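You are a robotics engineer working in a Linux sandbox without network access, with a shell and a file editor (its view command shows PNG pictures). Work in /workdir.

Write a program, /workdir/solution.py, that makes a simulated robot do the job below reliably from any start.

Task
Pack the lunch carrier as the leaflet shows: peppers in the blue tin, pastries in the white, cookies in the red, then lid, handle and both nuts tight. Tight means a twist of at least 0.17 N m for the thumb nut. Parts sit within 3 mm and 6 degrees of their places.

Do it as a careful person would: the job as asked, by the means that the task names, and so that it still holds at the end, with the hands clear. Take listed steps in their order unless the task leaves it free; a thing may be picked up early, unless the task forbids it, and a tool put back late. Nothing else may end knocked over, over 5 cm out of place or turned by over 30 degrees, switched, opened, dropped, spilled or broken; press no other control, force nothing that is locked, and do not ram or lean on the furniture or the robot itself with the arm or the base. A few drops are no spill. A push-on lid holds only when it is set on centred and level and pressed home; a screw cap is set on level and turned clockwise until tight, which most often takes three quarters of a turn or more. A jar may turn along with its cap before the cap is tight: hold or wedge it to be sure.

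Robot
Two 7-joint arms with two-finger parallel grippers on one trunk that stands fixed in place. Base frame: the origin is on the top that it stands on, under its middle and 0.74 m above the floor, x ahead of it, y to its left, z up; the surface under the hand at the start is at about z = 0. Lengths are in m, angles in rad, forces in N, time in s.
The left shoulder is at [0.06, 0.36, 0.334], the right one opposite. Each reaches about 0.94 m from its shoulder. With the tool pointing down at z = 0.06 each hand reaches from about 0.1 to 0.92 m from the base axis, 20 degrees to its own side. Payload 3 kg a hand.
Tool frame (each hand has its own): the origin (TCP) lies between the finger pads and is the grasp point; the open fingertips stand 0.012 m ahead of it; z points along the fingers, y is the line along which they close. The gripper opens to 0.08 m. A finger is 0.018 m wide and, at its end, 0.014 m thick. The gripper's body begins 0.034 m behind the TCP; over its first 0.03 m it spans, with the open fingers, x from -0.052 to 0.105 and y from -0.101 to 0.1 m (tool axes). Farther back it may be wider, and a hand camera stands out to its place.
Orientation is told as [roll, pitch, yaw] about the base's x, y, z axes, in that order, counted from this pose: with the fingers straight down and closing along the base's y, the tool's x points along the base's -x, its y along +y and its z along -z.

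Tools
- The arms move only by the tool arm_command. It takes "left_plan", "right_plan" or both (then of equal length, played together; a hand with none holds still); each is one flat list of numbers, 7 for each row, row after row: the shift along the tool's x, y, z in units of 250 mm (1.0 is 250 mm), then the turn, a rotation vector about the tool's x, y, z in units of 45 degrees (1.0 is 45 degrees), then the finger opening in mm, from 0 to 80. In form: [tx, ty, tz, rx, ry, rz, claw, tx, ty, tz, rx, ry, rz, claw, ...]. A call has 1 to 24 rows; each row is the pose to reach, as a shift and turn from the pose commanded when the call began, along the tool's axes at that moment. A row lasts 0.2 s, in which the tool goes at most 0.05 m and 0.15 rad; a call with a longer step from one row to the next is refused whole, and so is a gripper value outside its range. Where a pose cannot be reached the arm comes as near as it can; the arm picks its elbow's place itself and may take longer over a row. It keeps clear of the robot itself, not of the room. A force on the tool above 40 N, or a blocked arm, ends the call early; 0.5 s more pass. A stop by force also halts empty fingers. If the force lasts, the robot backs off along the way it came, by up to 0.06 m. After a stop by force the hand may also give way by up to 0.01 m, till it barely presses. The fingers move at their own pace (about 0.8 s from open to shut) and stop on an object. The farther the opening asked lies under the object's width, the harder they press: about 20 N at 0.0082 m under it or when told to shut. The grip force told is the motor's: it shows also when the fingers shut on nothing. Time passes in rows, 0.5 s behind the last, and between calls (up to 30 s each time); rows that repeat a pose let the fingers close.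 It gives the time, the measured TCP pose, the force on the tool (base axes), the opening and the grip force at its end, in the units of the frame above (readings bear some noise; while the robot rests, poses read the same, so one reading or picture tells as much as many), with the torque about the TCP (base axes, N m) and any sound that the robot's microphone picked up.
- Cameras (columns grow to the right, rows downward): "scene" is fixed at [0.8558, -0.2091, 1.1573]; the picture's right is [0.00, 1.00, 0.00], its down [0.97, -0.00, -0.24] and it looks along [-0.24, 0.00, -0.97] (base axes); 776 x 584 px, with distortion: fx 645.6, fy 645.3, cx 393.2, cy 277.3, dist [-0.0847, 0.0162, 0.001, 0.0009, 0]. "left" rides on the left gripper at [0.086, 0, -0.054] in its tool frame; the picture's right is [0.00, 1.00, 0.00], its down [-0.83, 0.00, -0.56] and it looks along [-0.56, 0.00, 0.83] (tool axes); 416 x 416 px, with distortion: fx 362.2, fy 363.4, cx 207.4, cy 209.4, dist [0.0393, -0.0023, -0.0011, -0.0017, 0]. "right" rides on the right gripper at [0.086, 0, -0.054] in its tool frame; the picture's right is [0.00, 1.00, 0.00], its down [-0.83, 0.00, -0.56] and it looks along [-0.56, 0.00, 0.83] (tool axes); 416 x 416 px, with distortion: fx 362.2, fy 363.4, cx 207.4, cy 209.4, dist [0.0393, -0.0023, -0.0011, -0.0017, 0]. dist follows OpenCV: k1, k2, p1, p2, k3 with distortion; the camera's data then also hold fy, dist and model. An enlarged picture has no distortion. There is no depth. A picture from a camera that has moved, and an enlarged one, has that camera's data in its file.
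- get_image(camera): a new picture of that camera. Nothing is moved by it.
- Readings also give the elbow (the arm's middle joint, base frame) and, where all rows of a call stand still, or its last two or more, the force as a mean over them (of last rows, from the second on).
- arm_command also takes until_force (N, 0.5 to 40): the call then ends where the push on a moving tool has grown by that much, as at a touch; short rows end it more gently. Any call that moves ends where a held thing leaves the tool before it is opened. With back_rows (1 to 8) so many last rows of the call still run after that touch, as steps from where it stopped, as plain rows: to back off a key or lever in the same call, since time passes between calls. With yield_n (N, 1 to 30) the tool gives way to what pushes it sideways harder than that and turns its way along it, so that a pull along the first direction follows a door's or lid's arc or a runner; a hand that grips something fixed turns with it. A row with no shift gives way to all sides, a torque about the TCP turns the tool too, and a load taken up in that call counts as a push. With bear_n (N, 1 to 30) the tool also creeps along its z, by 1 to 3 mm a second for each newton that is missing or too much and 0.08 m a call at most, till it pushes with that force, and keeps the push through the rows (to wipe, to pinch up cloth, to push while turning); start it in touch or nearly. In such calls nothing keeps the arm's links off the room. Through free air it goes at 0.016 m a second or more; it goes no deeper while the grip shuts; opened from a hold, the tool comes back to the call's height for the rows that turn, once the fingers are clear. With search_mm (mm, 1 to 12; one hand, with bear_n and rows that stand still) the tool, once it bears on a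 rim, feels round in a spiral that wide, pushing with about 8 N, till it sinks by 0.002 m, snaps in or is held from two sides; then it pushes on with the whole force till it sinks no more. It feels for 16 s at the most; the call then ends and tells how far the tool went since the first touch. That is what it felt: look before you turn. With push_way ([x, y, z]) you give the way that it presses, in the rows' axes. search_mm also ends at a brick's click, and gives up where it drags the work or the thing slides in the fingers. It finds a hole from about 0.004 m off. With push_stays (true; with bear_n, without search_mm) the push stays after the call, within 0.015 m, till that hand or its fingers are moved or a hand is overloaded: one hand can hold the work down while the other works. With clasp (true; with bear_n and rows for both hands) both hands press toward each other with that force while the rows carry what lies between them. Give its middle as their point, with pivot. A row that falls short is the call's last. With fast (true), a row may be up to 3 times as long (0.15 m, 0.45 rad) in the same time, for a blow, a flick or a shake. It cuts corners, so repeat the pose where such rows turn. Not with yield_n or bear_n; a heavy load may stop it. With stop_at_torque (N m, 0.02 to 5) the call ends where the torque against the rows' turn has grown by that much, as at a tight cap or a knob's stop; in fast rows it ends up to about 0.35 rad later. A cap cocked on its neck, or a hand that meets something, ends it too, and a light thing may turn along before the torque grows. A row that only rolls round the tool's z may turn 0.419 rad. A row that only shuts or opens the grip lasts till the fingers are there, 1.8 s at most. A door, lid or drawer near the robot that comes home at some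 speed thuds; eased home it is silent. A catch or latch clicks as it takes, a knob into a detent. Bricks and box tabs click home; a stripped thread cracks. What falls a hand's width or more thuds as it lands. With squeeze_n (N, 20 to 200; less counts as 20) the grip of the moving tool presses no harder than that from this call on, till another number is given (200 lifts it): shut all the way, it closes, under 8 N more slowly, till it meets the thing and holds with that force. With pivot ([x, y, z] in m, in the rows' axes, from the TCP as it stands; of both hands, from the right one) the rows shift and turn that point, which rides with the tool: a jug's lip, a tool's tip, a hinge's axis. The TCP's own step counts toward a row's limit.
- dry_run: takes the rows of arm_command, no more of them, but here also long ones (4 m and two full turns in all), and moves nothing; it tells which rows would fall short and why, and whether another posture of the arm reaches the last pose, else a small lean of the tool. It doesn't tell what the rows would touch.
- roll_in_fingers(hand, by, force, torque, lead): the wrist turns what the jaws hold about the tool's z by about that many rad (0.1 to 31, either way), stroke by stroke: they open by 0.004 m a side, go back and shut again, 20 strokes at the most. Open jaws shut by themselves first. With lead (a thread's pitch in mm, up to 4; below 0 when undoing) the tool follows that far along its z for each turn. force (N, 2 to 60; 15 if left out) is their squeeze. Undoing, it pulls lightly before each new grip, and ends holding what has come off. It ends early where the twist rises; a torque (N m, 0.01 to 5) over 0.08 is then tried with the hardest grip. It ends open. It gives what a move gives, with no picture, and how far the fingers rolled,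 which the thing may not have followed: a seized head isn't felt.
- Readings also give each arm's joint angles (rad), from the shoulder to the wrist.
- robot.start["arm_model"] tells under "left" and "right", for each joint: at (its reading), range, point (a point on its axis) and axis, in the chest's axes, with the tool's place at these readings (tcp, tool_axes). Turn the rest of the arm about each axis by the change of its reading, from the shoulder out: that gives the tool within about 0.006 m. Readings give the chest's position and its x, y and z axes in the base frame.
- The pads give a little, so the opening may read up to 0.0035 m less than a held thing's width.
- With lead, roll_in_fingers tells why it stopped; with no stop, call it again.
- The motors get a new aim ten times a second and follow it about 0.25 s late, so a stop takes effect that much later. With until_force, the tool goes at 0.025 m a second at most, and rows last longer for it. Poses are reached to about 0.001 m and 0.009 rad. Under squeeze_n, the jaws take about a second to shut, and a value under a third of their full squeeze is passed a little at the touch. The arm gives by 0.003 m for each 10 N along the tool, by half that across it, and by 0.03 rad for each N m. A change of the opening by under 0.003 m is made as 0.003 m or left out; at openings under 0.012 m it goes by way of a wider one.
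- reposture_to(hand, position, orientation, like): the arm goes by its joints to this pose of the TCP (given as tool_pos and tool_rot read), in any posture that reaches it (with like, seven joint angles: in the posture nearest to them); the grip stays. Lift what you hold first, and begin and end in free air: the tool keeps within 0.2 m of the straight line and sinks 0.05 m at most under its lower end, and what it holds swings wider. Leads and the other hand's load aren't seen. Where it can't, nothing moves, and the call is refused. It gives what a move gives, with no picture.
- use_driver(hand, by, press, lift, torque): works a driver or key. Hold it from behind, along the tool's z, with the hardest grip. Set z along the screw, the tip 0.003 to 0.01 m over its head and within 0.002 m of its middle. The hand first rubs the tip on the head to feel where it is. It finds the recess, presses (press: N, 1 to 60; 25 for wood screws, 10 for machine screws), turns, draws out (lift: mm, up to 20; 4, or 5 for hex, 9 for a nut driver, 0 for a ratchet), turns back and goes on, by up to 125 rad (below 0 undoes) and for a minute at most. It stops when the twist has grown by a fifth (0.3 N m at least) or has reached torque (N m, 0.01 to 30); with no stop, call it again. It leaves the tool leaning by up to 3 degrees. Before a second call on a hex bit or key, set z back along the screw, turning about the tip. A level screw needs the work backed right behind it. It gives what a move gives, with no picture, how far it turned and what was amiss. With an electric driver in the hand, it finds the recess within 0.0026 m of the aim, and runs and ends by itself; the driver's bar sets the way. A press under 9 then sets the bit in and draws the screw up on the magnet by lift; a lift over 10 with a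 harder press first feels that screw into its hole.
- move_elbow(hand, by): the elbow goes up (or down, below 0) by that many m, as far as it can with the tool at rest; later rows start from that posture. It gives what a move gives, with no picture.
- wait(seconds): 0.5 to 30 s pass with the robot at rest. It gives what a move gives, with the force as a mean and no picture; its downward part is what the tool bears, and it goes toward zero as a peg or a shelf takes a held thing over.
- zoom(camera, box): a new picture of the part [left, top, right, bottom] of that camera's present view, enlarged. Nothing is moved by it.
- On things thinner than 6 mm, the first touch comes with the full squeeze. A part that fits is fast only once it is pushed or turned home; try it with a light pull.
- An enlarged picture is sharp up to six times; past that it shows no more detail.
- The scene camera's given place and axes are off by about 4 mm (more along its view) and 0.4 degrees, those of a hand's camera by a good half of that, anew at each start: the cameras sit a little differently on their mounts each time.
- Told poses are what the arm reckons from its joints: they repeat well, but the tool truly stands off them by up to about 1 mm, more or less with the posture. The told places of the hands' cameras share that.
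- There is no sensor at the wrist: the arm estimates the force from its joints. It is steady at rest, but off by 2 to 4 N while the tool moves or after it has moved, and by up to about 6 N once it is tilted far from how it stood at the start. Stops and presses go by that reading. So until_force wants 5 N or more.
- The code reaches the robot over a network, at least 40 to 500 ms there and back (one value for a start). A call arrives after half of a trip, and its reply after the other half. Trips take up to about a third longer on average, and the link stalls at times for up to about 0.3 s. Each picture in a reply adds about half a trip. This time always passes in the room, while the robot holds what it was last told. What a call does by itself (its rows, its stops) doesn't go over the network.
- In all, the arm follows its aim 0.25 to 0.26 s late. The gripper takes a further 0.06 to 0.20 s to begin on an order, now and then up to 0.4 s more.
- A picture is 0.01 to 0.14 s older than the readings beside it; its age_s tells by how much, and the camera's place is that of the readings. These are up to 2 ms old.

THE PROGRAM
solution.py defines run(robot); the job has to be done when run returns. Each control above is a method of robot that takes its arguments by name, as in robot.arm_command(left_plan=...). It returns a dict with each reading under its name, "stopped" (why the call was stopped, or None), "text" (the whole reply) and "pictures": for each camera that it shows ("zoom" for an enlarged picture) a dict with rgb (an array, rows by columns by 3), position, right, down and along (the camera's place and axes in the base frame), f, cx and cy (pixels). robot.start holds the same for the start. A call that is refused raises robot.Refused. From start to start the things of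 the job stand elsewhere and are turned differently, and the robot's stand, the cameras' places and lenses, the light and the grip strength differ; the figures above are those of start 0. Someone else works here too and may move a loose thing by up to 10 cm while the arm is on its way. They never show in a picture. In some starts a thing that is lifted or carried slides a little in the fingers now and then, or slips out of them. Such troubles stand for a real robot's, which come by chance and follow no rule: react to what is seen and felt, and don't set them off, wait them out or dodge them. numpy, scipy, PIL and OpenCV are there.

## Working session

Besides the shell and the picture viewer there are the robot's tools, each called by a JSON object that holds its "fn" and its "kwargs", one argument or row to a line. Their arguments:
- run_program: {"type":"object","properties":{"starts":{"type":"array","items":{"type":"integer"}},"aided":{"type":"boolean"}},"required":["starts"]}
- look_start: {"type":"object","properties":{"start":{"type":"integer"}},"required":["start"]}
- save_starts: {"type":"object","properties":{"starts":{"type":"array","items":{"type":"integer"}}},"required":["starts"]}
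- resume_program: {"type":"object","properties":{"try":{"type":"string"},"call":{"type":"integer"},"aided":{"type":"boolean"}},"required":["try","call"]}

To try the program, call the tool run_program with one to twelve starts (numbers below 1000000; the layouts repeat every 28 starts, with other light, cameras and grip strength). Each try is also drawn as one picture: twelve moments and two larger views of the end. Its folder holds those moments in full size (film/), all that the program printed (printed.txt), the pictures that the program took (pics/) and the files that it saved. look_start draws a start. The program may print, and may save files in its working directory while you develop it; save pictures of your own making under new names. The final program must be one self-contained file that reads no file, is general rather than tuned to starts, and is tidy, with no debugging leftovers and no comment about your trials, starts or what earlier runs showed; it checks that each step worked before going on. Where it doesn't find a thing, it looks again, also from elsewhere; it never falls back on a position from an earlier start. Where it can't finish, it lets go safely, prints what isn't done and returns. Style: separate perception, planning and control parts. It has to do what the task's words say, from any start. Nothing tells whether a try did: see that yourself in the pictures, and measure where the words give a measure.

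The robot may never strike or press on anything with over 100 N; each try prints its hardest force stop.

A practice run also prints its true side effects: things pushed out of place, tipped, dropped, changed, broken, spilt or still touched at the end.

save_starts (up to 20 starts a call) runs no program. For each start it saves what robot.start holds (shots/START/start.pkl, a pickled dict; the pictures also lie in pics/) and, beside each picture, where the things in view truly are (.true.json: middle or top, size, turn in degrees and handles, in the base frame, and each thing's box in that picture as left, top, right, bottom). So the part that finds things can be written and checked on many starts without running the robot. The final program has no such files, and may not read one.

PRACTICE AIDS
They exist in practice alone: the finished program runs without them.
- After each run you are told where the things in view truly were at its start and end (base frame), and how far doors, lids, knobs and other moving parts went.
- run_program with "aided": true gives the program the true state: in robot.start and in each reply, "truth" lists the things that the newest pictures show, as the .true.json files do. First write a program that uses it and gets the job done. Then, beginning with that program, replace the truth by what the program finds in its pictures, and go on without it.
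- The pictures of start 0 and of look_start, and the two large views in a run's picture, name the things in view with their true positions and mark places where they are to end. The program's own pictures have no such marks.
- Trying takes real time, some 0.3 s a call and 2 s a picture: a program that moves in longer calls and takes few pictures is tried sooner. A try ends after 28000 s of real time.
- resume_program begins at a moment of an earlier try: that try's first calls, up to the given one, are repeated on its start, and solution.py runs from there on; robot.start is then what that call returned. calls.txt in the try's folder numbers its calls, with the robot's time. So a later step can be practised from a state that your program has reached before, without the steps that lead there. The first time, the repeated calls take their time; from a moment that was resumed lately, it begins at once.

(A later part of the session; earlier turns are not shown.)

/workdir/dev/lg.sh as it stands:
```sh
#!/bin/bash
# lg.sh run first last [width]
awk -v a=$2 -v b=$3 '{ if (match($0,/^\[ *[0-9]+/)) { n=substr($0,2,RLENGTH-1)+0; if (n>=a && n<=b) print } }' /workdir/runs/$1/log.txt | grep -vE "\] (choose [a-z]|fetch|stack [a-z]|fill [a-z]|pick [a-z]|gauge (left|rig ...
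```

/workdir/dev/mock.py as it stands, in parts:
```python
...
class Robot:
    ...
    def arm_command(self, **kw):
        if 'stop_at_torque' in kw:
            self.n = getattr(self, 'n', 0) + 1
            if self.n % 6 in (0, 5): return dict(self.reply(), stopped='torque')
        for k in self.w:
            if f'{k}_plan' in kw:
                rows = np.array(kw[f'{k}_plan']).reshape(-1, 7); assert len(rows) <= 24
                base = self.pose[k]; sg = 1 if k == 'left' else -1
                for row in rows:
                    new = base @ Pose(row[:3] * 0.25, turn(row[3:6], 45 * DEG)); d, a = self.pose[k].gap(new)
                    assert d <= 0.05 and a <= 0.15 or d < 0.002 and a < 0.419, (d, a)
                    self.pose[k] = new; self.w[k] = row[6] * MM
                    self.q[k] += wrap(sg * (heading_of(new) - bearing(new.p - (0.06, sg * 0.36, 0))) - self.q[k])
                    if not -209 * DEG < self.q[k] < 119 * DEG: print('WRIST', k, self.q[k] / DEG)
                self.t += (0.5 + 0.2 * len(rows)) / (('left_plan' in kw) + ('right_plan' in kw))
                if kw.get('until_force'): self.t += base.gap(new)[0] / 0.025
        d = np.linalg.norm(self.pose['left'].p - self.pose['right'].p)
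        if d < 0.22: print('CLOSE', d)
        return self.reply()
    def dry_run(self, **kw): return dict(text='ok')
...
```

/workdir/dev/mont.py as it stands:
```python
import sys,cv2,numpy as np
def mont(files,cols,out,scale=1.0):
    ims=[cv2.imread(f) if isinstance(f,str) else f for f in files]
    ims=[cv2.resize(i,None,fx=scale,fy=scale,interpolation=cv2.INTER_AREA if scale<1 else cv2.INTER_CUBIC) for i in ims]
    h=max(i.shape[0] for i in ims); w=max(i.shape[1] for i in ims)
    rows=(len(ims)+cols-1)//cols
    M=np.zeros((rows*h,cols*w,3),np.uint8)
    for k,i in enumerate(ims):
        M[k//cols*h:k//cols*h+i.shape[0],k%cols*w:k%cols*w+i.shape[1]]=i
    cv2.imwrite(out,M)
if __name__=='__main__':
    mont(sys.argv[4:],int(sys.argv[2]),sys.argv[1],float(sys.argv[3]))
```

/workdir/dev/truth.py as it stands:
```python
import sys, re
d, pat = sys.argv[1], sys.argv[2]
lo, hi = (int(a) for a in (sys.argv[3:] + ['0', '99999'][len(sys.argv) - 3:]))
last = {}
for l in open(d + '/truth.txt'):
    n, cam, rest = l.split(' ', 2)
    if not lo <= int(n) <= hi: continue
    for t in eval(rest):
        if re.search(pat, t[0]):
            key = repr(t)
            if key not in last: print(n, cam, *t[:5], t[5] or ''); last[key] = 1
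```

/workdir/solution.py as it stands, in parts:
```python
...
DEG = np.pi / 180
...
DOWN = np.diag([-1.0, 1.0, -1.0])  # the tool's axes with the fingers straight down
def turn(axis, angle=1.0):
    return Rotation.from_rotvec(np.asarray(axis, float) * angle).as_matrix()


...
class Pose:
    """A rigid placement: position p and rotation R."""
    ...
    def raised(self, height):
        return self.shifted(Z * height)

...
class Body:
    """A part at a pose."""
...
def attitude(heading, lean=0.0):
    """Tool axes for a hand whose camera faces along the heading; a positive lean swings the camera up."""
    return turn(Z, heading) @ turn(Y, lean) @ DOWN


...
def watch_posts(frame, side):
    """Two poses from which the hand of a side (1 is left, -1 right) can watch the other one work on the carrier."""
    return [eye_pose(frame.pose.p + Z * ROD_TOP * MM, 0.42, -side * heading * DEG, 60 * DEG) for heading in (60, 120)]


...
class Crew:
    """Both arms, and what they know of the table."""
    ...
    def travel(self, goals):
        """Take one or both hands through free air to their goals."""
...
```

```bash
cd /workdir; dev/lg.sh 020_start26 465 594 200 | grep -v TRUE | awk '{printf "%s", $0; print ""}' | sed -E 's/^\[ *([0-9]+) [0-9.]+\] /\1 /; s/\{seconds: 1.0\}//; s/ l \[/ [/' | tail -82 | cut -c1-130; dev/lg.sh 020_start26 465 478 200 | grep -v TRUE
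```

```text
502 arm {L: 5} [ 460.4 -239. 167.7] h-116.3 F[ 1. -0.7 0.9] Tz0.17 w24.1/29.8 
503 wai  [ 460.4 -239. 167.7] h-116.3 F[ 0.5 -0.4 1.3] Tz0.09 w24.1/29.9 
504 arm {L: 5} [ 460.4 -238.9 167.8] h-143.6 F[-3.1 -1.4 0.1] Tz0.3 w23.2/30.4 
505 wai  [ 460.4 -238.9 167.8] h-143.7 F[-3.4 -1.8 0.1] Tz0.25 w23.2/30.1 
507 arm {L: 8, sq: 200} [ 460.9 -239. 167.3] h-33.8 F[ 0.8 0.9 -0.3] Tz0.03 w23.8/30.1 
508 wai  [ 460.9 -239. 167.3] h-33.8 F[0.7 1.4 0.4] Tz0.0 w23.8/29.7 
509 wai  [ 460.9 -239. 167.3] h-33.9 F[ 0.8 0.6 -0.6] Tz-0.11 w23.8/29.8 
510 wai  [ 460.9 -239. 167.3] h-33.9 F[ 0.7 0.2 -0.9] Tz-0.1 w23.8/29.8 
511 arm {L: 5} [ 460.8 -239.1 167.3] h-60.8 F[-2.4 -1.7 -0.8] Tz0.14 w23.8/29.5 
512 wai  [ 460.8 -239.1 167.3] h-60.9 F[-2.1 -1.7 -1.1] Tz0.09 w23.8/29.7 
513 arm {L: 5} [ 460.5 -239.3 167.4] h-89.3 F[0.1 0.2 0.8] Tz-0.29 w22.8/30.6 
514 wai  [ 460.5 -239.3 167.4] h-89.2 F[ 0.1 -0.1 0.8] Tz-0.25 w22.8/30.3 
516 arm {L: 5} [ 460.3 -239.1 167.3] h-116.1 F[0.2 0.7 1.9] Tz0.0 w24.1/29.5 
517 wai  [ 460.3 -239.1 167.3] h-116.1 F[0.3 0.4 2. ] Tz0.01 w24.1/29.7 
518 arm {L: 5} [ 460.5 -238.9 167.5] h-143.2 F[-1.8 -0.2 1.2] Tz0.23 w23.0/30.3 
519 wai  [ 460.5 -238.9 167.5] h-143.3 F[-1.4 -0.1 0.3] Tz0.14 w23.0/30.1 
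521 arm {L: 8, sq: 200} [ 460.9 -239.3 167. ] h-33.7 F[-2.5 0.9 -1.8] Tz-0.01 w23.9/29.7 
522 wai  [ 460.9 -239.3 167. ] h-33.8 F[-2.3 0.6 -1.6] Tz-0.05 w23.9/30.3 
523 wai  [ 460.9 -239.3 167. ] h-33.8 F[-2.3 0.8 -1.6] Tz-0.05 w23.9/30.3 
524 wai  [ 460.9 -239.3 167. ] h-33.8 F[-2.5 0.9 -1.6] Tz-0.06 w23.9/30.1 
525 arm {L: 5} [ 460.6 -239.4 167.3] h-61.0 F[-1.4 1.5 -0.9] Tz0.18 w23.8/29.8 
526 wai  [ 460.6 -239.4 167.3] h-61.1 F[-1.6 2. -0.8] Tz0.1 w23.8/30.1 
527 arm {L: 5} [ 460.5 -239.5 167.3] h-89.2 F[-0.6 2. -0.6] Tz-0.2 w23.0/30.0 
528 wai  [ 460.5 -239.5 167.3] h-89.1 F[ 0. 1.7 -0.9] Tz-0.24 w23.0/29.8 
530 arm {L: 5} [ 460.3 -239.2 167.1] h-116.4 F[-0.4 1.1 1.4] Tz-0.07 w24.1/29.8 
531 wai  [ 460.3 -239.2 167.1] h-116.4 F[-0.3 1.4 1.6] Tz-0.05 w24.1/29.9 
532 arm {L: 5} [ 460.3 -239.3 167.2] h-143.5 F[-3.8 0.6 0.1] Tz0.26 w23.0/30.1 
533 wai  [ 460.3 -239.2 167.2] h-143.6 F[-3.9 1.1 0.6] Tz0.17 w23.0/30.5 
535 arm {L: 8, sq: 200} [ 460.8 -239.2 167.8] h-33.9 F[-0.2 1.5 0.4] Tz-0.06 w23.9/29.9 
536 wai  [ 460.8 -239.2 167.8] h-33.9 F[0.2 2.1 0.2] Tz-0.1 w23.9/29.8 
537 wai  [ 460.8 -239.2 167.8] h-34.0 F[0.2 1.8 0.8] Tz-0.11 w23.9/30.0 
538 wai  [ 460.8 -239.2 167.8] h-34.0 F[-0.2 2.4 1.1] Tz-0.06 w23.9/29.8 
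539 arm {L: 5} [ 460.4 -239.1 167.7] h-60.8 F[0.2 0.3 1.8] Tz0.18 w23.8/30.2 
540 wai  [ 460.3 -239.1 167.7] h-60.9 F[ 0.2 -0.2 1.8] Tz0.13 w23.8/30.1 
541 arm {L: 5} [ 460.2 -239.3 167.7] h-89.1 F[-1.2 0.2 -0.1] Tz-0.21 w23.0/29.9 
542 wai  [ 460.2 -239.3 167.7] h-89.1 F[-1.4 0.1 0.1] Tz-0.23 w23.0/30.0 
544 arm {L: 5} [ 460.1 -239.2 167.6] h-116.0 F[-0.4 0.8 0.1] Tz0.22 w24.1/29.8 
545 wai  [ 460.1 -239.2 167.6] h-116.0 F[-0.8 1. 0.1] Tz0.13 w24.1/30.2 
546 arm {L: 5} [ 459.8 -239.3 167.7] h-143.5 F[-3.5 3.8 1.7] Tz0.22 w23.0/30.3 
547 wai  [ 459.8 -239.3 167.7] h-143.6 F[-3. 3.6 1.9] Tz0.14 w23.0/30.3 
549 arm {L: 8, sq: 200} [ 460.6 -239. 167. ] h-34.0 F[-1. -2.4 0. ] Tz-0.07 w23.9/29.7 
550 wai  [ 460.6 -239. 167. ] h-34.1 F[-1.5 -2.1 0.3] Tz-0.04 w23.9/29.9 
551 wai  [ 460.6 -239. 167. ] h-34.1 F[-1.3 -2.3 0. ] Tz-0.07 w23.9/30.2 
552 wai  [ 460.6 -239. 167. ] h-34.1 F[-1. -2.4 -0.1] Tz-0.08 w23.9/30.2 
553 arm {L: 5} [ 460.5 -239. 167. ] h-60.9 F[-0.5 -0.8 0.2] Tz0.13 w23.8/30.0 
554 wai  [ 460.5 -239. 167. ] h-60.9 F[-0.2 -0.5 0.1] Tz0.09 w23.8/29.9 
555 arm {L: 5} [ 460.3 -239.1 167.1] h-89.1 F[0. 1.2 0.4] Tz-0.08 w23.0/29.5 
556 wai  [ 460.3 -239.1 167.1] h-89.1 F[0.3 0.9 0. ] Tz-0.07 w23.0/29.7 
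558 arm {L: 5} [ 460.3 -238.7 167. ] h-116.3 F[-1.3 2.4 2.2] Tz0.1 w24.1/29.9 
559 wai  [ 460.3 -238.7 167. ] h-116.3 F[-1. 2.4 2. ] Tz0.07 w24.1/29.9 
560 arm {L: 5} [ 460.6 -238.6 167. ] h-143.6 F[-2.1 2.5 0.1] Tz0.24 w23.0/29.7 
561 wai  [ 460.6 -238.6 167. ] h-143.8 F[-1.8 2.3 0.1] Tz0.19 w23.0/30.1 
563 arm {L: 8, sq: 200} [ 460.6 -239.1 167.5] h-33.8 F[-0.5 -1.1 0.5] Tz-0.09 w23.9/29.8 
564 wai  [ 460.6 -239.1 167.5] h-33.8 F[-0.2 -1.8 -0.2] Tz-0.15 w23.9/30.1 
565 wai  [ 460.6 -239.1 167.5] h-33.8 F[-0.4 -1.2 0. ] Tz-0.16 w23.9/30.1 
566 wai  [ 460.6 -239.1 167.5] h-33.8 F[-0.1 -1.6 -0.2] Tz-0.18 w23.9/29.7 
567 arm {L: 5} [ 460.3 -239. 167.4] h-61.0 F[-1.4 -2.5 0.2] Tz0.16 w23.6/30.0 
568 wai  [ 460.3 -239. 167.4] h-61.1 F[-1.2 -2.6 -0.2] Tz0.16 w23.6/30.0 
569 arm {L: 5} [ 460.3 -239.1 167.5] h-88.8 F[-0.4 -0.8 -1.5] Tz-0.15 w23.2/29.9 
570 wai  [ 460.3 -239.1 167.5] h-88.8 F[-0.2 -1. -1.4] Tz-0.15 w23.2/30.1 
572 arm {L: 5} [ 460.2 -238.7 167.5] h-116.1 F[-2.3 2.4 0.6] Tz0.05 w24.1/30.0 
573 wai  [ 460.2 -238.8 167.5] h-116.1 F[-2.2 2.4 0.6] Tz0.07 w24.1/30.4 
574 arm {L: 5} [ 460.2 -238.9 167.4] h-143.3 F[-4.1 2.5 1.3] Tz0.33 w22.6/30.7 
575 wai  [ 460.2 -238.9 167.4] h-143.4 F[-4. 2.5 1.4] Tz0.25 w22.6/29.9 
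577 arm {L: 8, sq: 200} [ 460.9 -239.4 167.2] h-34.0 F[-3.1 -2.7 -0.1] Tz0.0 w23.9/30.3 
578 wai  [ 460.9 -239.3 167.2] h-34.0 F[-3. -3.2 0. ] Tz-0.02 w23.9/30.5 
579 wai  [ 460.9 -239.3 167.2] h-34.0 F[-2.7 -3.2 0. ] Tz-0.03 w23.9/29.6 
580 wai  [ 461. -239.3 167.2] h-34.0 F[-2.9 -3.4 -0.1] Tz-0.06 w23.9/30.3 
581 arm {L: 5} [ 460.6 -239.8 167.3] h-60.6 F[-1.2 -0.9 0.8] Tz0.26 w23.6/30.3 
582 wai  [ 460.6 -239.8 167.3] h-60.7 F[-1.4 -0.8 1.2] Tz0.2 w23.6/30.7 
583 arm {L: 5} [ 460.2 -239.5 167.4] h-89.3 F[-1.7 -0.8 0.1] Tz-0.08 w23.2/29.9 
584 wai  [ 460.2 -239.4 167.4] h-89.3 F[-1.9 -0.8 0.3] Tz-0.12 w23.2/29.7 
586 arm {L: 5} [ 459.5 -238.6 168.1] h-115.8 F[-5.9 3.3 1.6] Tz0.26 w23.8/30.3 
587 wai  [ 459.6 -238.7 168.1] h-115.9 F[-5.6 3.3 1.5] Tz0.24 w23.8/30.0 
588 arm {L: 5} [ 460.8 -238.6 167.5] h-143.7 F[-3.3 3.2 2.2] Tz0.1 w22.6/30.1 
589 wai  [ 460.8 -238.6 167.5] h-143.7 F[-3. 2.7 1.2] Tz0.08 w22.6/29.8 
591 arm {L: 1} [ 460.8 -238.5 167.4] h-143.7 F[-0.7 -0.1 0.8] Tz0.04 w33.6/0.0 
592 wai  [ 460.8 -238.5 167.5] h-143.7 F[-0.7 -0.3 0.7] Tz0.04 w33.6/0.1 
593 arm {L: 2} [ 461.2 -238.8 216.4] h-143.7 F[-0.7 -0.7 0. ] Tz-0.11 w33.6/0.1 
593 retire
594 arm {L: 19, R: 19} [482.6 500.7 352.7] h0.0 F[-0.6 -0.7 -0.1] Tz-0.12 w33.6/0.0 r [ 479.3 -500.2 353.9] h0.2 F[-0.9 1.1 0.1] T
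594 end
[ 465 794.2] arm {L: 8, sq: 200} l [ 461.5 -239.1 167.4] h-33.4 F[0.3 0.5 0.2] Tz0.03 w22.6/30.0 
[ 466 795.8] wai {seconds: 1.0} l [ 461.5 -239.1 167.4] h-33.4 F[0.6 0.9 0.2] Tz0.02 w22.6/29.9 
[ 467 797.4] wai {seconds: 1.0} l [ 461.5 -239.1 167.4] h-33.5 F[0.7 0.9 0.3] Tz0.0 w22.6/30.2 
[ 468 799.0] wai {seconds: 1.0} l [ 461.4 -239.1 167.4] h-33.5 F[0.6 0.7 0.5] Tz0.01 w22.6/30.2 
[ 469 800.6] arm {L: 5} l [ 461.2 -239.3 167.3] h-61.1 F[-0.7 0.2 -0.4] Tz0.0 w22.6/30.2 
[ 470 802.2] wai {seconds: 1.0} l [ 461.2 -239.3 167.3] h-61.1 F[-1.1 -0.1 -0.1] Tz0.0 w22.6/29.6 
[ 471 803.8] arm {L: 5} l [ 460.8 -239.3 167.2] h-88.6 F[-1.1 -1.2 0.8] Tz-0.08 w22.6/29.9 
[ 472 805.4] wai {seconds: 1.0} l [ 460.9 -239.3 167.2] h-88.6 F[-1. -1.1 1.1] Tz-0.08 w22.6/29.8 
[ 474 807.1] arm {L: 5} l [ 460.6 -239.3 167.1] h-116.1 F[0.3 0.4 0.8] Tz0.04 w22.6/30.0 
[ 475 808.7] wai {seconds: 1.0} l [ 460.6 -239.3 167.1] h-116.0 F[0. 0.6 0.9] Tz0.05 w22.6/30.3 
[ 476 810.3] arm {L: 5} l [ 460.3 -239.1 167. ] h-143.7 F[-0.7 -0.3 0.9] Tz-0.14 w22.6/29.6 
[ 477 811.9] wai {seconds: 1.0} l [ 460.3 -239.1 167. ] h-143.6 F[-0.4 -0.5 0.2] Tz-0.18 w22.6/29.8 
```

View /workdir/runs/020_start26/film.png

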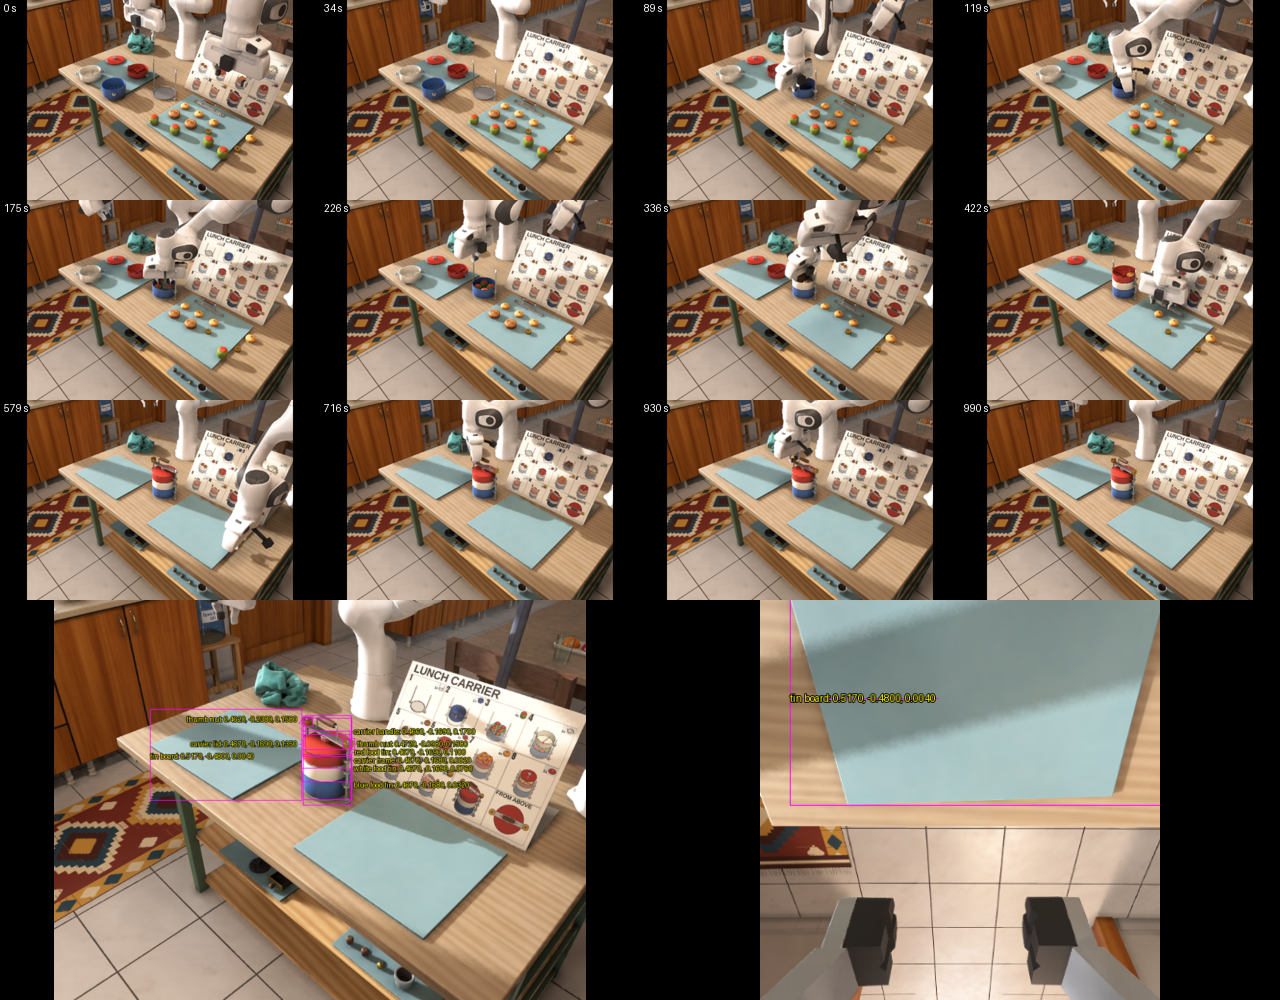

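```bash
cd /workdir; dev/lg.sh 020_start26 479 501 200 | grep -v TRUE | sed -E 's/^\[ *([0-9]+) [0-9.]+\] /\1 /; s/\{seconds: 1.0\}//; s/ l \[/ [/' | cut -c1-130; dev/lg.sh 020_start26 380 464 200 | grep -oE "w[0-9.]+/" | tr -d '\n'; echo; python3 dev/truth.py runs/020_start26 nut 330 600 | cut -c1-250 | tail -12; python3 - <<'EOF'
import cv2
im = cv2.imread('/workdir/runs/020_start26/fit083_reach_nut.jpg'); print(im.shape)
import glob; fs = sorted(glob.glob('/workdir/runs/020_start26/pics/*.png')); print(len(fs), fs[:30])
EOF
```

```text
479 arm {L: 8, sq: 200} [ 461. -238.8 167.4] h-33.3 F[0. 1.5 0.2] Tz-0.06 w24.1/29.8 
480 wai  [ 460.9 -238.8 167.4] h-33.3 F[0.3 1.5 0.1] Tz-0.1 w24.1/30.2 
481 wai  [ 460.9 -238.8 167.4] h-33.3 F[0.4 2. 0.2] Tz-0.09 w24.1/30.3 
482 wai  [ 460.9 -238.8 167.4] h-33.3 F[0.3 2.2 0.4] Tz-0.07 w24.1/30.3 
483 arm {L: 5} [ 460.9 -238.9 167.3] h-60.9 F[0.8 0.5 1. ] Tz0.03 w24.1/30.4 
484 wai  [ 460.9 -238.9 167.3] h-60.9 F[0.5 0.2 0.9] Tz0.02 w24.1/30.4 
485 arm {L: 5} [ 460.8 -238.9 167.3] h-88.5 F[ 0.4 0.2 -0.9] Tz-0.25 w22.6/29.5 
486 wai  [ 460.8 -238.9 167.3] h-88.6 F[ 0.3 -0.5 -1.2] Tz-0.12 w22.6/29.8 
488 arm {L: 5} [ 460.7 -238.9 167.3] h-115.6 F[ 0.9 -0.6 -0.7] Tz0.24 w22.6/30.4 
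489 wai  [ 460.7 -239. 167.2] h-115.7 F[ 0.7 -0.2 -0.7] Tz0.16 w22.6/29.8 
490 arm {L: 5} [ 460.8 -238.7 167.2] h-142.9 F[-0.7 1.1 0.6] Tz0.24 w23.0/30.0 
491 wai  [ 460.8 -238.8 167.2] h-143.0 F[-0.2 0.5 -0.6] Tz0.16 w23.0/29.7 
493 arm {L: 8, sq: 200} [ 460.8 -239.1 167.7] h-34.1 F[ 0.6 0.8 -0.2] Tz-0.03 w23.8/30.1 
494 wai  [ 460.8 -239.1 167.7] h-34.1 F[ 1. 0. -0.4] Tz-0.14 w23.8/30.2 
495 wai  [ 460.8 -239.1 167.7] h-34.2 F[ 0.5 0.8 -0.6] Tz-0.07 w23.8/29.9 
496 wai  [ 460.8 -239.1 167.7] h-34.2 F[0.5 0.8 0. ] Tz-0.06 w23.8/29.7 
497 arm {L: 5} [ 460.8 -239.3 167.7] h-61.1 F[-2.3 0.1 1.5] Tz0.18 w23.8/29.6 
498 wai  [ 460.7 -239.3 167.7] h-61.2 F[-2. -0.2 1. ] Tz0.19 w23.8/30.0 
499 arm {L: 5} [ 460.6 -239.4 167.8] h-89.4 F[0. 0.6 0.2] Tz-0.24 w22.6/30.2 
500 wai  [ 460.6 -239.4 167.8] h-89.3 F[-0.2 0.9 0.5] Tz-0.16 w22.6/30.0 
w24.1/w24.1/w22.6/w22.6/w24.3/w24.3/w22.6/w22.6/w24.3/w24.3/w22.6/w22.6/w24.3/w24.3/w22.6/w22.6/w24.1/w24.1/w22.6/w22.6/w24.1/w24.1/w22.6/w22.6/w24.1/w24.1/w22.6/w22.6/w24.1/w24.1/w22.6/w22.6/w24.1/w24.1/w22.6/w22.6/w24.1/w24.1/w34.0/w34.0/w38.8/w38.2/w38.8/w38.2/w23.2/w22.6/w24.3/w24.3/w22.6/w22.6/w24.3/w24.3/w22.6/w22.6/w24.3/w24.3/w22.6/w22.6/w24.3/w24.3/w22.6/w22.6/w24.1/w24.1/w22.6/w22.6/w24.1/w24.1/w22.6/w22.6/w24.1/w24.1/w22.6/w22.6/w24.1/w24.1/w22.6/w22.6/w24.1/w24.1/
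(832, 1664, 3)
41 ['/workdir/runs/020_start26/pics/369_zoom.png', '/workdir/runs/020_start26/pics/374_left.png', '/workdir/runs/020_start26/pics/379_left.png', '/workdir/runs/020_start26/pics/381_left.png', '/workdir/runs/020_start26/pics/382_zoom.png', '/workdir/runs/020_start26/pics/384_zoom.png', '/workdir/runs/020_start26/pics/386_left.png', '/workdir/runs/020_start26/pics/390_zoom.png', '/workdir/runs/020_start26/pics/392_zoom.png', '/workdir/runs/020_start26/pics/396_left.png', '/workdir/runs/020_start26/pics/401_left.png', '/workdir/runs/020_start26/pics/403_left.png', '/workdir/runs/020_start26/pics/404_zoom.png', '/workdir/runs/020_start26/pics/406_zoom.png', '/workdir/runs/020_start26/pics/408_left.png', '/workdir/runs/020_start26/pics/412_zoom.png', '/workdir/runs/020_start26/pics/414_zoom.png', '/workdir/runs/020_start26/pics/418_left.png', '/workdir/runs/020_start26/pics/419_zoom.png', '/workdir/runs/020_start26/pics/462_right.png', '/workdir/runs/020_start26/pics/469_left.png', '/workdir/runs/020_start26/pics/470_zoom.png', '/workdir/runs/020_start26/pics/510_right.png', '/workdir/runs/020_start26/pics/520_right.png', '/workdir/runs/020_start26/pics/525_right.png', '/workdir/runs/020_start26/pics/534_right.png', '/workdir/runs/020_start26/pics/539_right.png', '/workdir/runs/020_start26/pics/549_right.png', '/workdir/runs/020_start26/pics/554_right.png', '/workdir/runs/020_start26/pics/563_right.png']
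```

View /workdir/runs/020_start26/fit083_reach_nut.jpg

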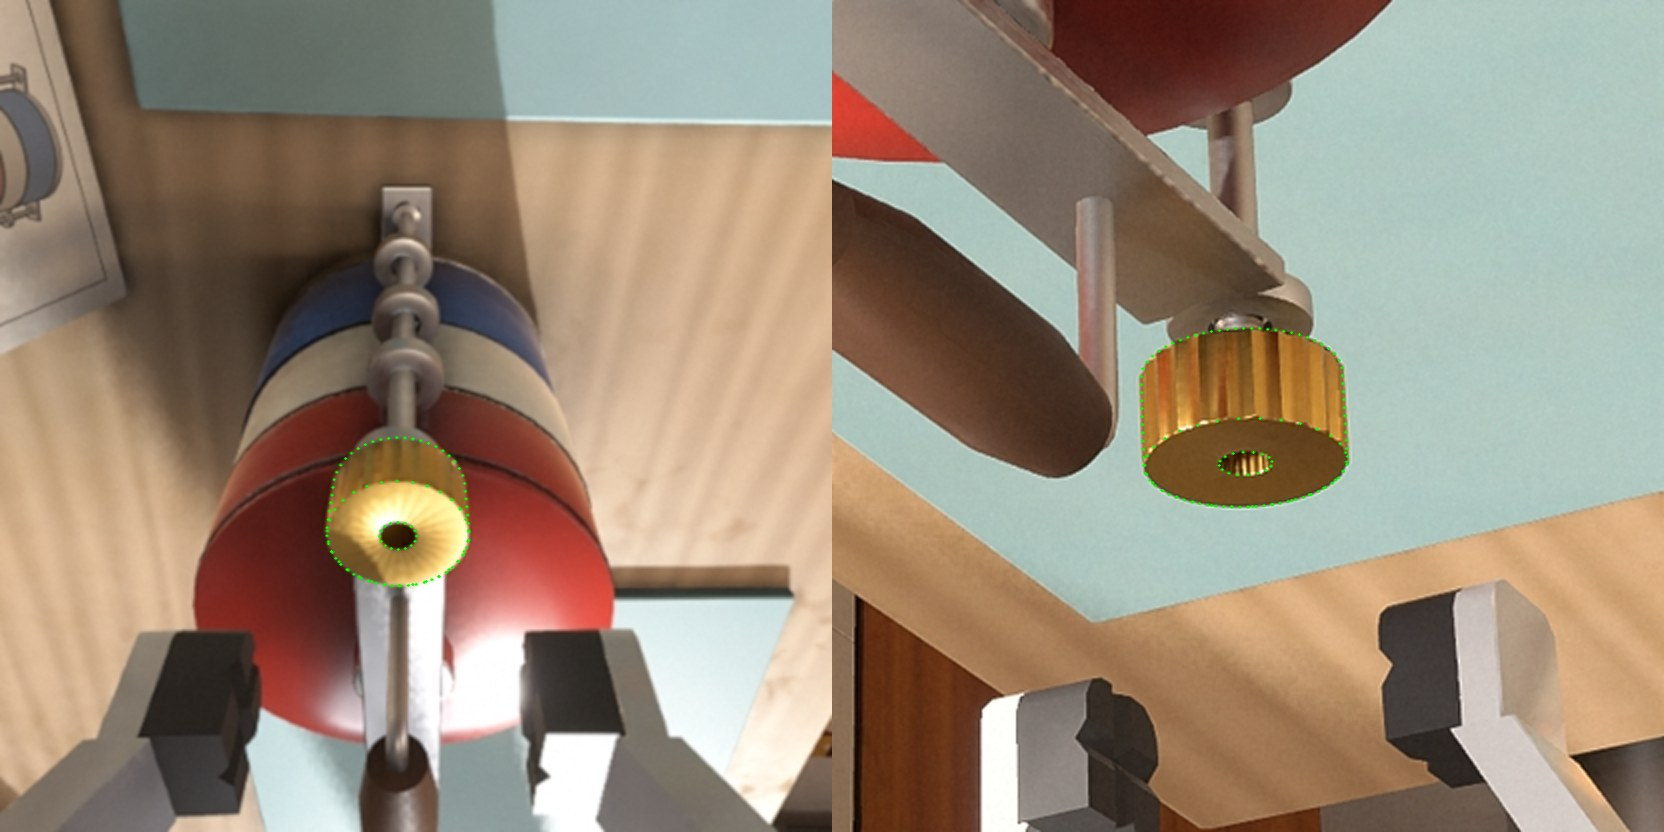

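```bash
cd /workdir; cat runs/020_start26/truth.txt runs/018_start*/truth.txt | grep -oE "\{[^}]*\}" | grep -oE "'[a-z_ ]+':" | sort | uniq -c; grep -h "nut" runs/020_start26/truth.txt | tail -2 | cut -c1-900; cat runs/020_start26/printed.txt | tail; ls runs/020_start26 | grep -v fit; grep -rn "roll_in" runs/010_start*/printed.txt dev/*.py | head -5; grep -h -i -A3 "roll" runs/010_start*/printed.txt | cut -c1-400 | head -20
```

```text
The carrier is packed.
[594 990] end
calls.txt
film
film.png
log.txt
pics
printed.txt
solution.py
state16.txt
state17.txt
state18.txt
state19.txt
truth.txt
dev/x1.py:75:        r = L.call('roll_in_fingers', by=(7, 31, 31, 10)[k], force=20, torque=0.25, lead=1.0)
dev/x2.py:79:        r = L.call('roll_in_fingers', by=(7, 20)[k], force=20, torque=0.25, lead=1.0)
roll 50.4 [ 538.8 -162.4  174.5] 154.58415636605523 0.0357 [ 1.2 -0.5  1.7] [-0.31 -0.17  0.05] None ['fingers rolled: 6.999', 'strokes: 3']
roll 118.8 [ 545.5 -167.1  169. ] 94.7127597239528 0.0357 [0.3 0.1 0.4] [-0.37 -0.1   0.05] None ['fingers rolled: 19.897', 'strokes: 7']
```

```bash
cd /workdir; grep -nE "T: 0.3|stop_at_torque" runs/018_start20/log.txt | sed "s/left_plan/L/; s/stop_at_torque/T/; s/'//g; s/  */ /g" | cut -c1-170 | head -40; grep -h "nut" runs/018_start10/log.txt | grep -E "^nut|fit" | tail -12 | cut -c1-200
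```

```text
557:[ 372 610.7] arm {right_plan: 5, T: 0.3} r [ 461.1 -267. 170. ] h101.3 F[-0.2 0. 0.6] Tz-0.01 w23.5/22.6 stopped in row 3 (right hand): the torque grew by the amount 
559:[ 374 615.6] arm {right_plan: 5, T: 0.3} r [ 461.2 -267.3 169.7] h31.5 F[ 2. -0.2 -1. ] Tz-0.15 w22.8/23.2 
561:[ 376 621.0] arm {right_plan: 5, T: 0.3} r [ 461.4 -266.9 169.4] h31.6 F[ 2.8 -2.2 -1.3] Tz-0.14 w24.4/22.7 
563:[ 378 627.2] arm {right_plan: 5, T: 0.3} r [ 461.3 -267. 170.4] h31.7 F[ 2.1 -0.6 -0.6] Tz-0.2 w22.8/23.6 
565:[ 380 632.5] arm {right_plan: 5, T: 0.3} r [ 461.1 -267.2 169.6] h31.7 F[-0.2 -2.8 -0.5] Tz-0.13 w24.4/22.6 
567:[ 382 637.2] arm {right_plan: 5, T: 0.3} r [ 461.2 -267. 169.4] h31.8 F[ 1.8 -1.8 1.4] Tz-0.08 w22.8/22.6 
569:[ 384 641.7] arm {right_plan: 5, T: 0.3} r [ 461. -266.6 169.6] h102.5 F[ 0.5 -0.4 -0.5] Tz-0.16 w24.2/22.7 stopped in row 3 (right hand): the torque grew by the amou
571:[ 386 646.5] arm {right_plan: 5, T: 0.3} r [ 461.3 -266.9 169.1] h31.8 F[ 1. 1. -0.6] Tz-0.24 w23.9/23.2 
573:[ 388 652.0] arm {right_plan: 5, T: 0.3} r [ 461.4 -266.8 170. ] h31.6 F[ 0.7 -0.3 0.3] Tz-0.18 w23.9/22.6 
575:[ 390 656.6] arm {right_plan: 5, T: 0.3} r [ 461. -267. 169.3] h31.5 F[ 1.1 -0.8 0.5] Tz-0.2 w22.8/23.0 
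577:[ 392 662.0] arm {right_plan: 5, T: 0.3} r [ 461.1 -266.9 169.2] h32.0 F[ 1.9 -1.1 -1.4] Tz-0.05 w24.2/23.2 
579:[ 394 667.7] arm {right_plan: 5, T: 0.3} r [ 461.3 -266.9 169.8] h31.7 F[ 1.4 -1.6 1.9] Tz-0.2 w22.8/23.3 
581:[ 396 673.2] arm {right_plan: 5, T: 0.3} r [ 460.9 -267.3 168.7] h31.7 F[ 1.9 -0.4 0.6] Tz-0.24 w24.2/23.1 
583:[ 398 678.0] arm {right_plan: 5, T: 0.3} r [ 460.8 -267.4 169.8] h31.7 F[ 1.9 -1.3 0.1] Tz-0.18 w22.8/23.2 
585:[ 400 683.0] arm {right_plan: 5, T: 0.3} r [ 460.8 -267.1 169.8] h31.5 F[ 1. -2.9 0.4] Tz-0.27 w24.2/22.9 
587:[ 402 688.1] arm {right_plan: 5, T: 0.3} r [ 461. -267.1 169.9] h31.8 F[ 1.2 -1.5 -1.2] Tz-0.1 w22.8/23.2 
589:[ 404 692.7] arm {right_plan: 5, T: 0.3} r [ 460.9 -267.5 169.6] h31.6 F[ 2.2 -0.4 1.1] Tz-0.11 w24.2/23.0 
591:[ 406 697.2] arm {right_plan: 5, T: 0.3} r [ 461.4 -267. 170.2] h31.7 F[ 2.1 -2.3 1.3] Tz-0.01 w22.8/22.8 
593:[ 408 702.8] arm {right_plan: 5, T: 0.3} r [ 460.6 -267.9 170.5] h32.0 F[-2. -3.8 1.3] Tz-0.29 w23.9/22.5 
595:[ 410 707.7] arm {right_plan: 5, T: 0.3} r [ 460.8 -267.3 169.8] h31.2 F[ 3.1 -2.7 0.2] Tz-0.22 w22.8/23.5 
597:[ 412 712.3] arm {right_plan: 5, T: 0.3} r [ 460.6 -267.6 170.1] h31.4 F[ 1.2 -5. -0.4] Tz-0.08 w23.9/23.2 
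599:[ 414 717.7] arm {right_plan: 5, T: 0.3} r [ 460.9 -267.5 169.9] h31.6 F[-0.2 -6.4 -0.8] Tz0.03 w22.3/23.1 
601:[ 416 723.2] arm {right_plan: 5, T: 0.3} r [ 461.1 -267.6 169.8] h31.4 F[-0.3 -4.1 2.7] Tz-0.06 w23.9/22.9 
603:[ 418 728.4] arm {right_plan: 5, T: 0.3} r [ 460.5 -267.5 169.5] h31.9 F[-0.2 -0.9 0.2] Tz-0.13 w22.3/22.9 
605:[ 420 733.1] arm {right_plan: 5, T: 0.3} r [ 460. -267.9 169.9] h31.7 F[ 2.5 -5.5 0.3] Tz-0.17 w23.9/22.7 
607:[ 422 738.9] arm {right_plan: 5, T: 0.3} r [ 460.9 -267.5 169.7] h31.8 F[-0.3 -5. -0.5] Tz-0.08 w22.3/22.8 
609:[ 424 744.4] arm {right_plan: 5, T: 0.3} r [ 460.8 -267.9 169.5] h31.5 F[ 0.6 -1.1 -0.5] Tz0.04 w23.9/23.1 stopped in row 5 (right hand): the torque grew by the amoun
611:[ 426 749.5] arm {right_plan: 5, T: 0.3} r [ 460.3 -268.2 169.1] h32.1 F[ 0.6 -4.8 1.6] Tz-0.21 w22.3/22.8 
613:[ 428 755.2] arm {right_plan: 5, T: 0.3} r [ 460.8 -268. 169.4] h31.6 F[-0.6 -0.8 4.3] Tz-0.03 w23.7/23.1 
615:[ 430 760.6] arm {right_plan: 5, T: 0.3} r [ 460.7 -267.9 168.1] h31.7 F[0.3 0.3 0.8] Tz-0.02 w22.5/23.2 
[ 326  605.2]  fit071 check_load | nut p=[642.58 388.05  27.9 ] yaw=90.0 tilt=0.5 q=0.78 d=[0.14 0.07 2.6 ] r=[ 0.3  -0.36 -0.  ] slips [[-0.8, -0.0, -0.6]] paint 1.00 cpu 0.1
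[ 329  614.4]  fit072 check_load | nut p=[579.14 185.36 101.77] yaw=22.9 tilt=0.5 q=0.17 d=[-0.82 -0.44 -0.73] r=[ 0.13  0.18 -0.  ] slips [[0.0, 0.5, 0.2]] paint 0.20 cpu 0.1
nut p=[415.17 375.79   0.  ] yaw=0.0 tilt=0.0 q=0.74
[ 353  649.1]  fit073 confirm | nut p=[ 471.66 -149.84  155.56] yaw=89.9 tilt=7.8 q=0.26 d=[1.52 1.28 0.71] r=[ 2.03 -7.49  0.08] | frame p=[469.38 -79.98  -0.  ] yaw=90.0 tilt=0.0 q=0.58 d=[-0.18  1.
[ 358  673.4]  fit074 pick | nut p=[ 511.14 -158.65  186.47] yaw=136.5 tilt=112.9 q=0.01 d=[-1.53  2.39  0.89] r=[-9.7  -0.42  7.23] slips [[0.0, 0.0, -0.2]] 
[ 368  691.7]  fit075 pick | nut p=[563.8  153.78   8.  ] yaw=-105.0 tilt=0.0 q=0.48 d=[0.38 1.79 0.  ] r=[ 0. -0.  0.] slips [[-0.0, 0.0, -1.4]] 
[ 372  698.0]  fit076 check_load | nut p=[562.89 150.04  30.38] yaw=-105.0 tilt=3.4 q=0.50 d=[-1.31 -4.38 -3.03] r=[ 3.42 -0.44  0.01] slips [[1.0, 0.8, 0.7]] paint 1.00 cpu 0.2
nut p=[414.92 375.84   0.  ] yaw=0.0 tilt=0.0 q=0.73
[ 400  739.9]  fit077 confirm | nut p=[ 471.35 -149.55  155.1 ] yaw=89.9 tilt=7.8 q=0.27 d=[1.32 1.38 0.25] r=[ 4.22 -6.53 -0.07] | frame p=[469.51 -80.57  -0.  ] yaw=90.0 tilt=0.0 q=0.61 d=[0.07 0.79
[ 405  759.9]  fit078 pick | nut p=[ 510.53 -159.8   186.45] yaw=126.8 tilt=112.2 q=0.01 d=[-0.98  1.92  0.33] r=[-9.04  0.07 -2.24] slips [[-0.0, -0.0, -0.1]] 
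[ 415  777.3]  fit079 pick | nut p=[564.36 158.29   8.  ] yaw=-105.0 tilt=0.0 q=0.48 d=[0.15 1.85 0.  ] r=[ 0. -0.  0.] slips [[-0.0, 0.0, -1.2]] 
[ 419  782.6]  fit080 check_load | nut p=[562.67 155.54  30.63] yaw=-105.0 tilt=5.7 q=0.52 d=[-1.05 -3.52 -2.1 ] r=[ 5.58 -0.97  0.03] slips [[0.8, 0.7, 0.5]] paint 1.00 cpu 0.1
```

```bash
cd /workdir; python3 dev/mont.py v/m.png 3 0.6 runs/018_start10/fit075_pick.jpg runs/018_start10/fit076_check_load.jpg runs/018_start10/fit079_pick.jpg; dev/lg.sh 018_start10 365 400 220 | grep -E "arm|MISHAP|gauge" | head -24
```

```text
[ 367 691.7] arm {L: 10} l [563.4 152.6 68.1] h-104.9 F[ 0.8 0.2 -0.6] Tz0.08 w38.0/0.1 
[ 369 694.7] arm {L: 3, U: 6.0} l [563.3 153.2 23.1] h-104.9 F[ 0.5 1.8 -0.4] Tz0.0 w38.0/0.1 
[ 370 696.1] arm {L: 1, sq: 200} l [563.3 153.3 23.3] h-104.9 F[ 0.6 2. -0.4] Tz0.0 w22.7/22.8 
[ 371 698.0] arm {L: 2} l [564. 153.5 48.7] h-104.9 F[-0.9 0.3 -1.4] Tz-0.06 w22.7/23.0 
[ 373 701.2] arm {L: 10, R: 10} l [ 479. -114.2 227.8] h-91.6 F[-0.2 0.5 -1.1] Tz0.0 w22.7/23.0 r [ 337.3 -307.5 363.9] h59.8 F[0.4 1.2 0.4] Tz0.05 w38.0/0.1 
[ 373 701.2] MISHAP in stack a hand did not get to its goal
[ 374 703.8] arm {L: 9} l [563.8 159.1 50.1] h-104.6 F[ 1.6 -0.9 -0.7] Tz0.0 w22.7/22.6 
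[ 375 705.4] arm {L: 2, U: 6.0} l [564.9 158.4 27. ] h-104.6 F[-0.4 0.3 -0.6] Tz-0.03 w22.7/22.7 
[ 376 706.6] arm {L: 1} l [564.9 158.5 27.2] h-105.1 F[-0.2 0.9 -1.2] Tz-0.04 w37.7/0.1 
[ 377 707.5] arm {L: 1} l [565.3 158.9 66.9] h-105.0 F[-0.8 -0.7 -2.4] Tz-0.04 w37.7/0.1 
[ 378 709.0] arm {L: 4} l [563.9 158.5 217.4] h-105.0 F[ 0.4 -0.1 -2.7] Tz-0.13 w37.7/0.0 
[ 379 713.1] arm {L: 16, R: 16} l [398.2 148.2 461.3] h0.1 F[-0.1 -0.5 -1.4] Tz-0.14 w37.7/0.1 r [ 307.6 -420. 485.1] h0.1 F[0.4 1.5 0.5] Tz0.05 w38.0/0.0 
[ 382 716.0] arm {L: 6, R: 6} l [560.6 250.4 356.5] h0.3 F[-0.6 -1.1 -1.2] Tz-0.07 w37.7/0.0 r [ 520.2 -279.8 427.1] h0.1 F[-0.3 -0.5 1.4] Tz0.13 w38.0/0.2 
[ 385 719.5] arm {L: 6, R: 6} l [559.9 30.7 357.1] h0.3 F[-0.6 -0.7 -1.2] Tz-0.22 w37.7/0.0 r [ 540.2 -520.1 427.2] h0.0 F[0.2 0.8 2. ] Tz-0.07 w38.0/0.1 
[ 388 722.7] arm {L: 2, R: 2} l [566.9 0.4 355.4] h-0.3 F[-0.1 -0.4 -0.7] Tz-0.02 w37.7/0.1 r [ 514.3 -599.6 403.5] h0.1 F[1.5 0.1 2.2] Tz0.23 w38.0/0.1 
[ 391 726.8] arm {L: 9, R: 9} l [547.8 398.4 355.3] h-0.1 F[-1.2 0.5 -1.5] Tz-0.09 w37.7/0.0 r [ 496.6 -201.8 354.5] h0.0 F[ 0.5 -0.9 1.2] Tz-0.23 w38.0/0.0 
[ 394 729.9] arm {L: 4, R: 4} l [459.9 349.9 406.6] h0.1 F[ 0.2 0.3 -1. ] Tz-0.04 w37.7/0.1 r [ 380.8 -299.6 407. ] h0.1 F[-0.1 0.8 2. ] Tz0.22 w38.0/0.0 
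[ 397 735.8] arm {R: 5} r [ 407.1 -123.9 373.8] h-23.2 F[0.1 1.5 1.2] Tz0.07 w38.0/0.0 
[ 399 739.9] arm {R: 15} r [ 454. -217.4 374.2] h77.3 F[-0.1 0.4 0.4] Tz-0.11 w38.0/0.0 
[ 400 739.9] MISHAP in confirm the nut does not sit in its place
```

View /workdir/v/m.png

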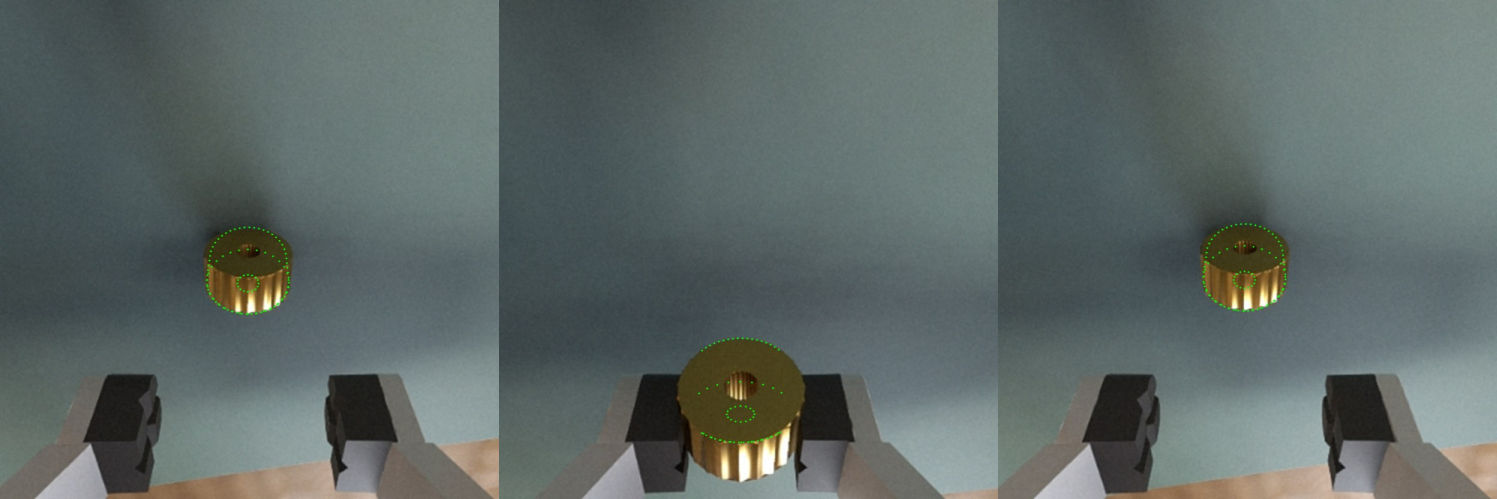

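```bash
cd /workdir; cat > /tmp/q1.py <<'EOF'

def run(robot):
    c = Crew(robot)
    F = Pose((0.46928, -0.08041, 0), turn(Z, 90.2 * DEG))
    c.table.carrier = [Body('frame', F), Body('handle', F.raised(0.151))]
    raw = robot.arm_command
    def spy(**kw):
        d = robot.dry_run(**{k: v for k, v in kw.items() if 'plan' in k})['text']
        r = raw(**kw)
        print(len(kw.get('left_plan', [])) // 7, d[:500], [l for l in r['text'].splitlines() if not l.split(':')[0].endswith(('pos', 'rot', 'force', 'torque', 'width', 'time_s', 'axes', 'position')) and 'allow' not in l], r['stopped'], np.round(r['left_tool_pos'], 3), np.round(r['right_tool_pos'], 3))
        return r
    class R:
        start = robot.start; Refused = robot.Refused; dry_run = staticmethod(robot.dry_run); arm_command = staticmethod(spy)
    for a in c.arms: a.robot = R
    c.left.claw = 0.024
    c.travel({c.left: Pose((0.564, 0.153, 0.085), attitude(-105 * DEG)), c.right: c.right.parking})
    c.left.load = Body('nut', Pose(Z * 0.0155, DOWN))
    try:
        c.travel({c.left: Pose((0.4695, -0.1504, 0.1945), attitude(-90 * DEG)), c.right: watch_posts(c.table.frame, -1)[0]})
    except Mishap as m: print(m)
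EOF
cat src/[a-e]_*.py /tmp/q1.py > solution.py
```

```text
(no output)
```

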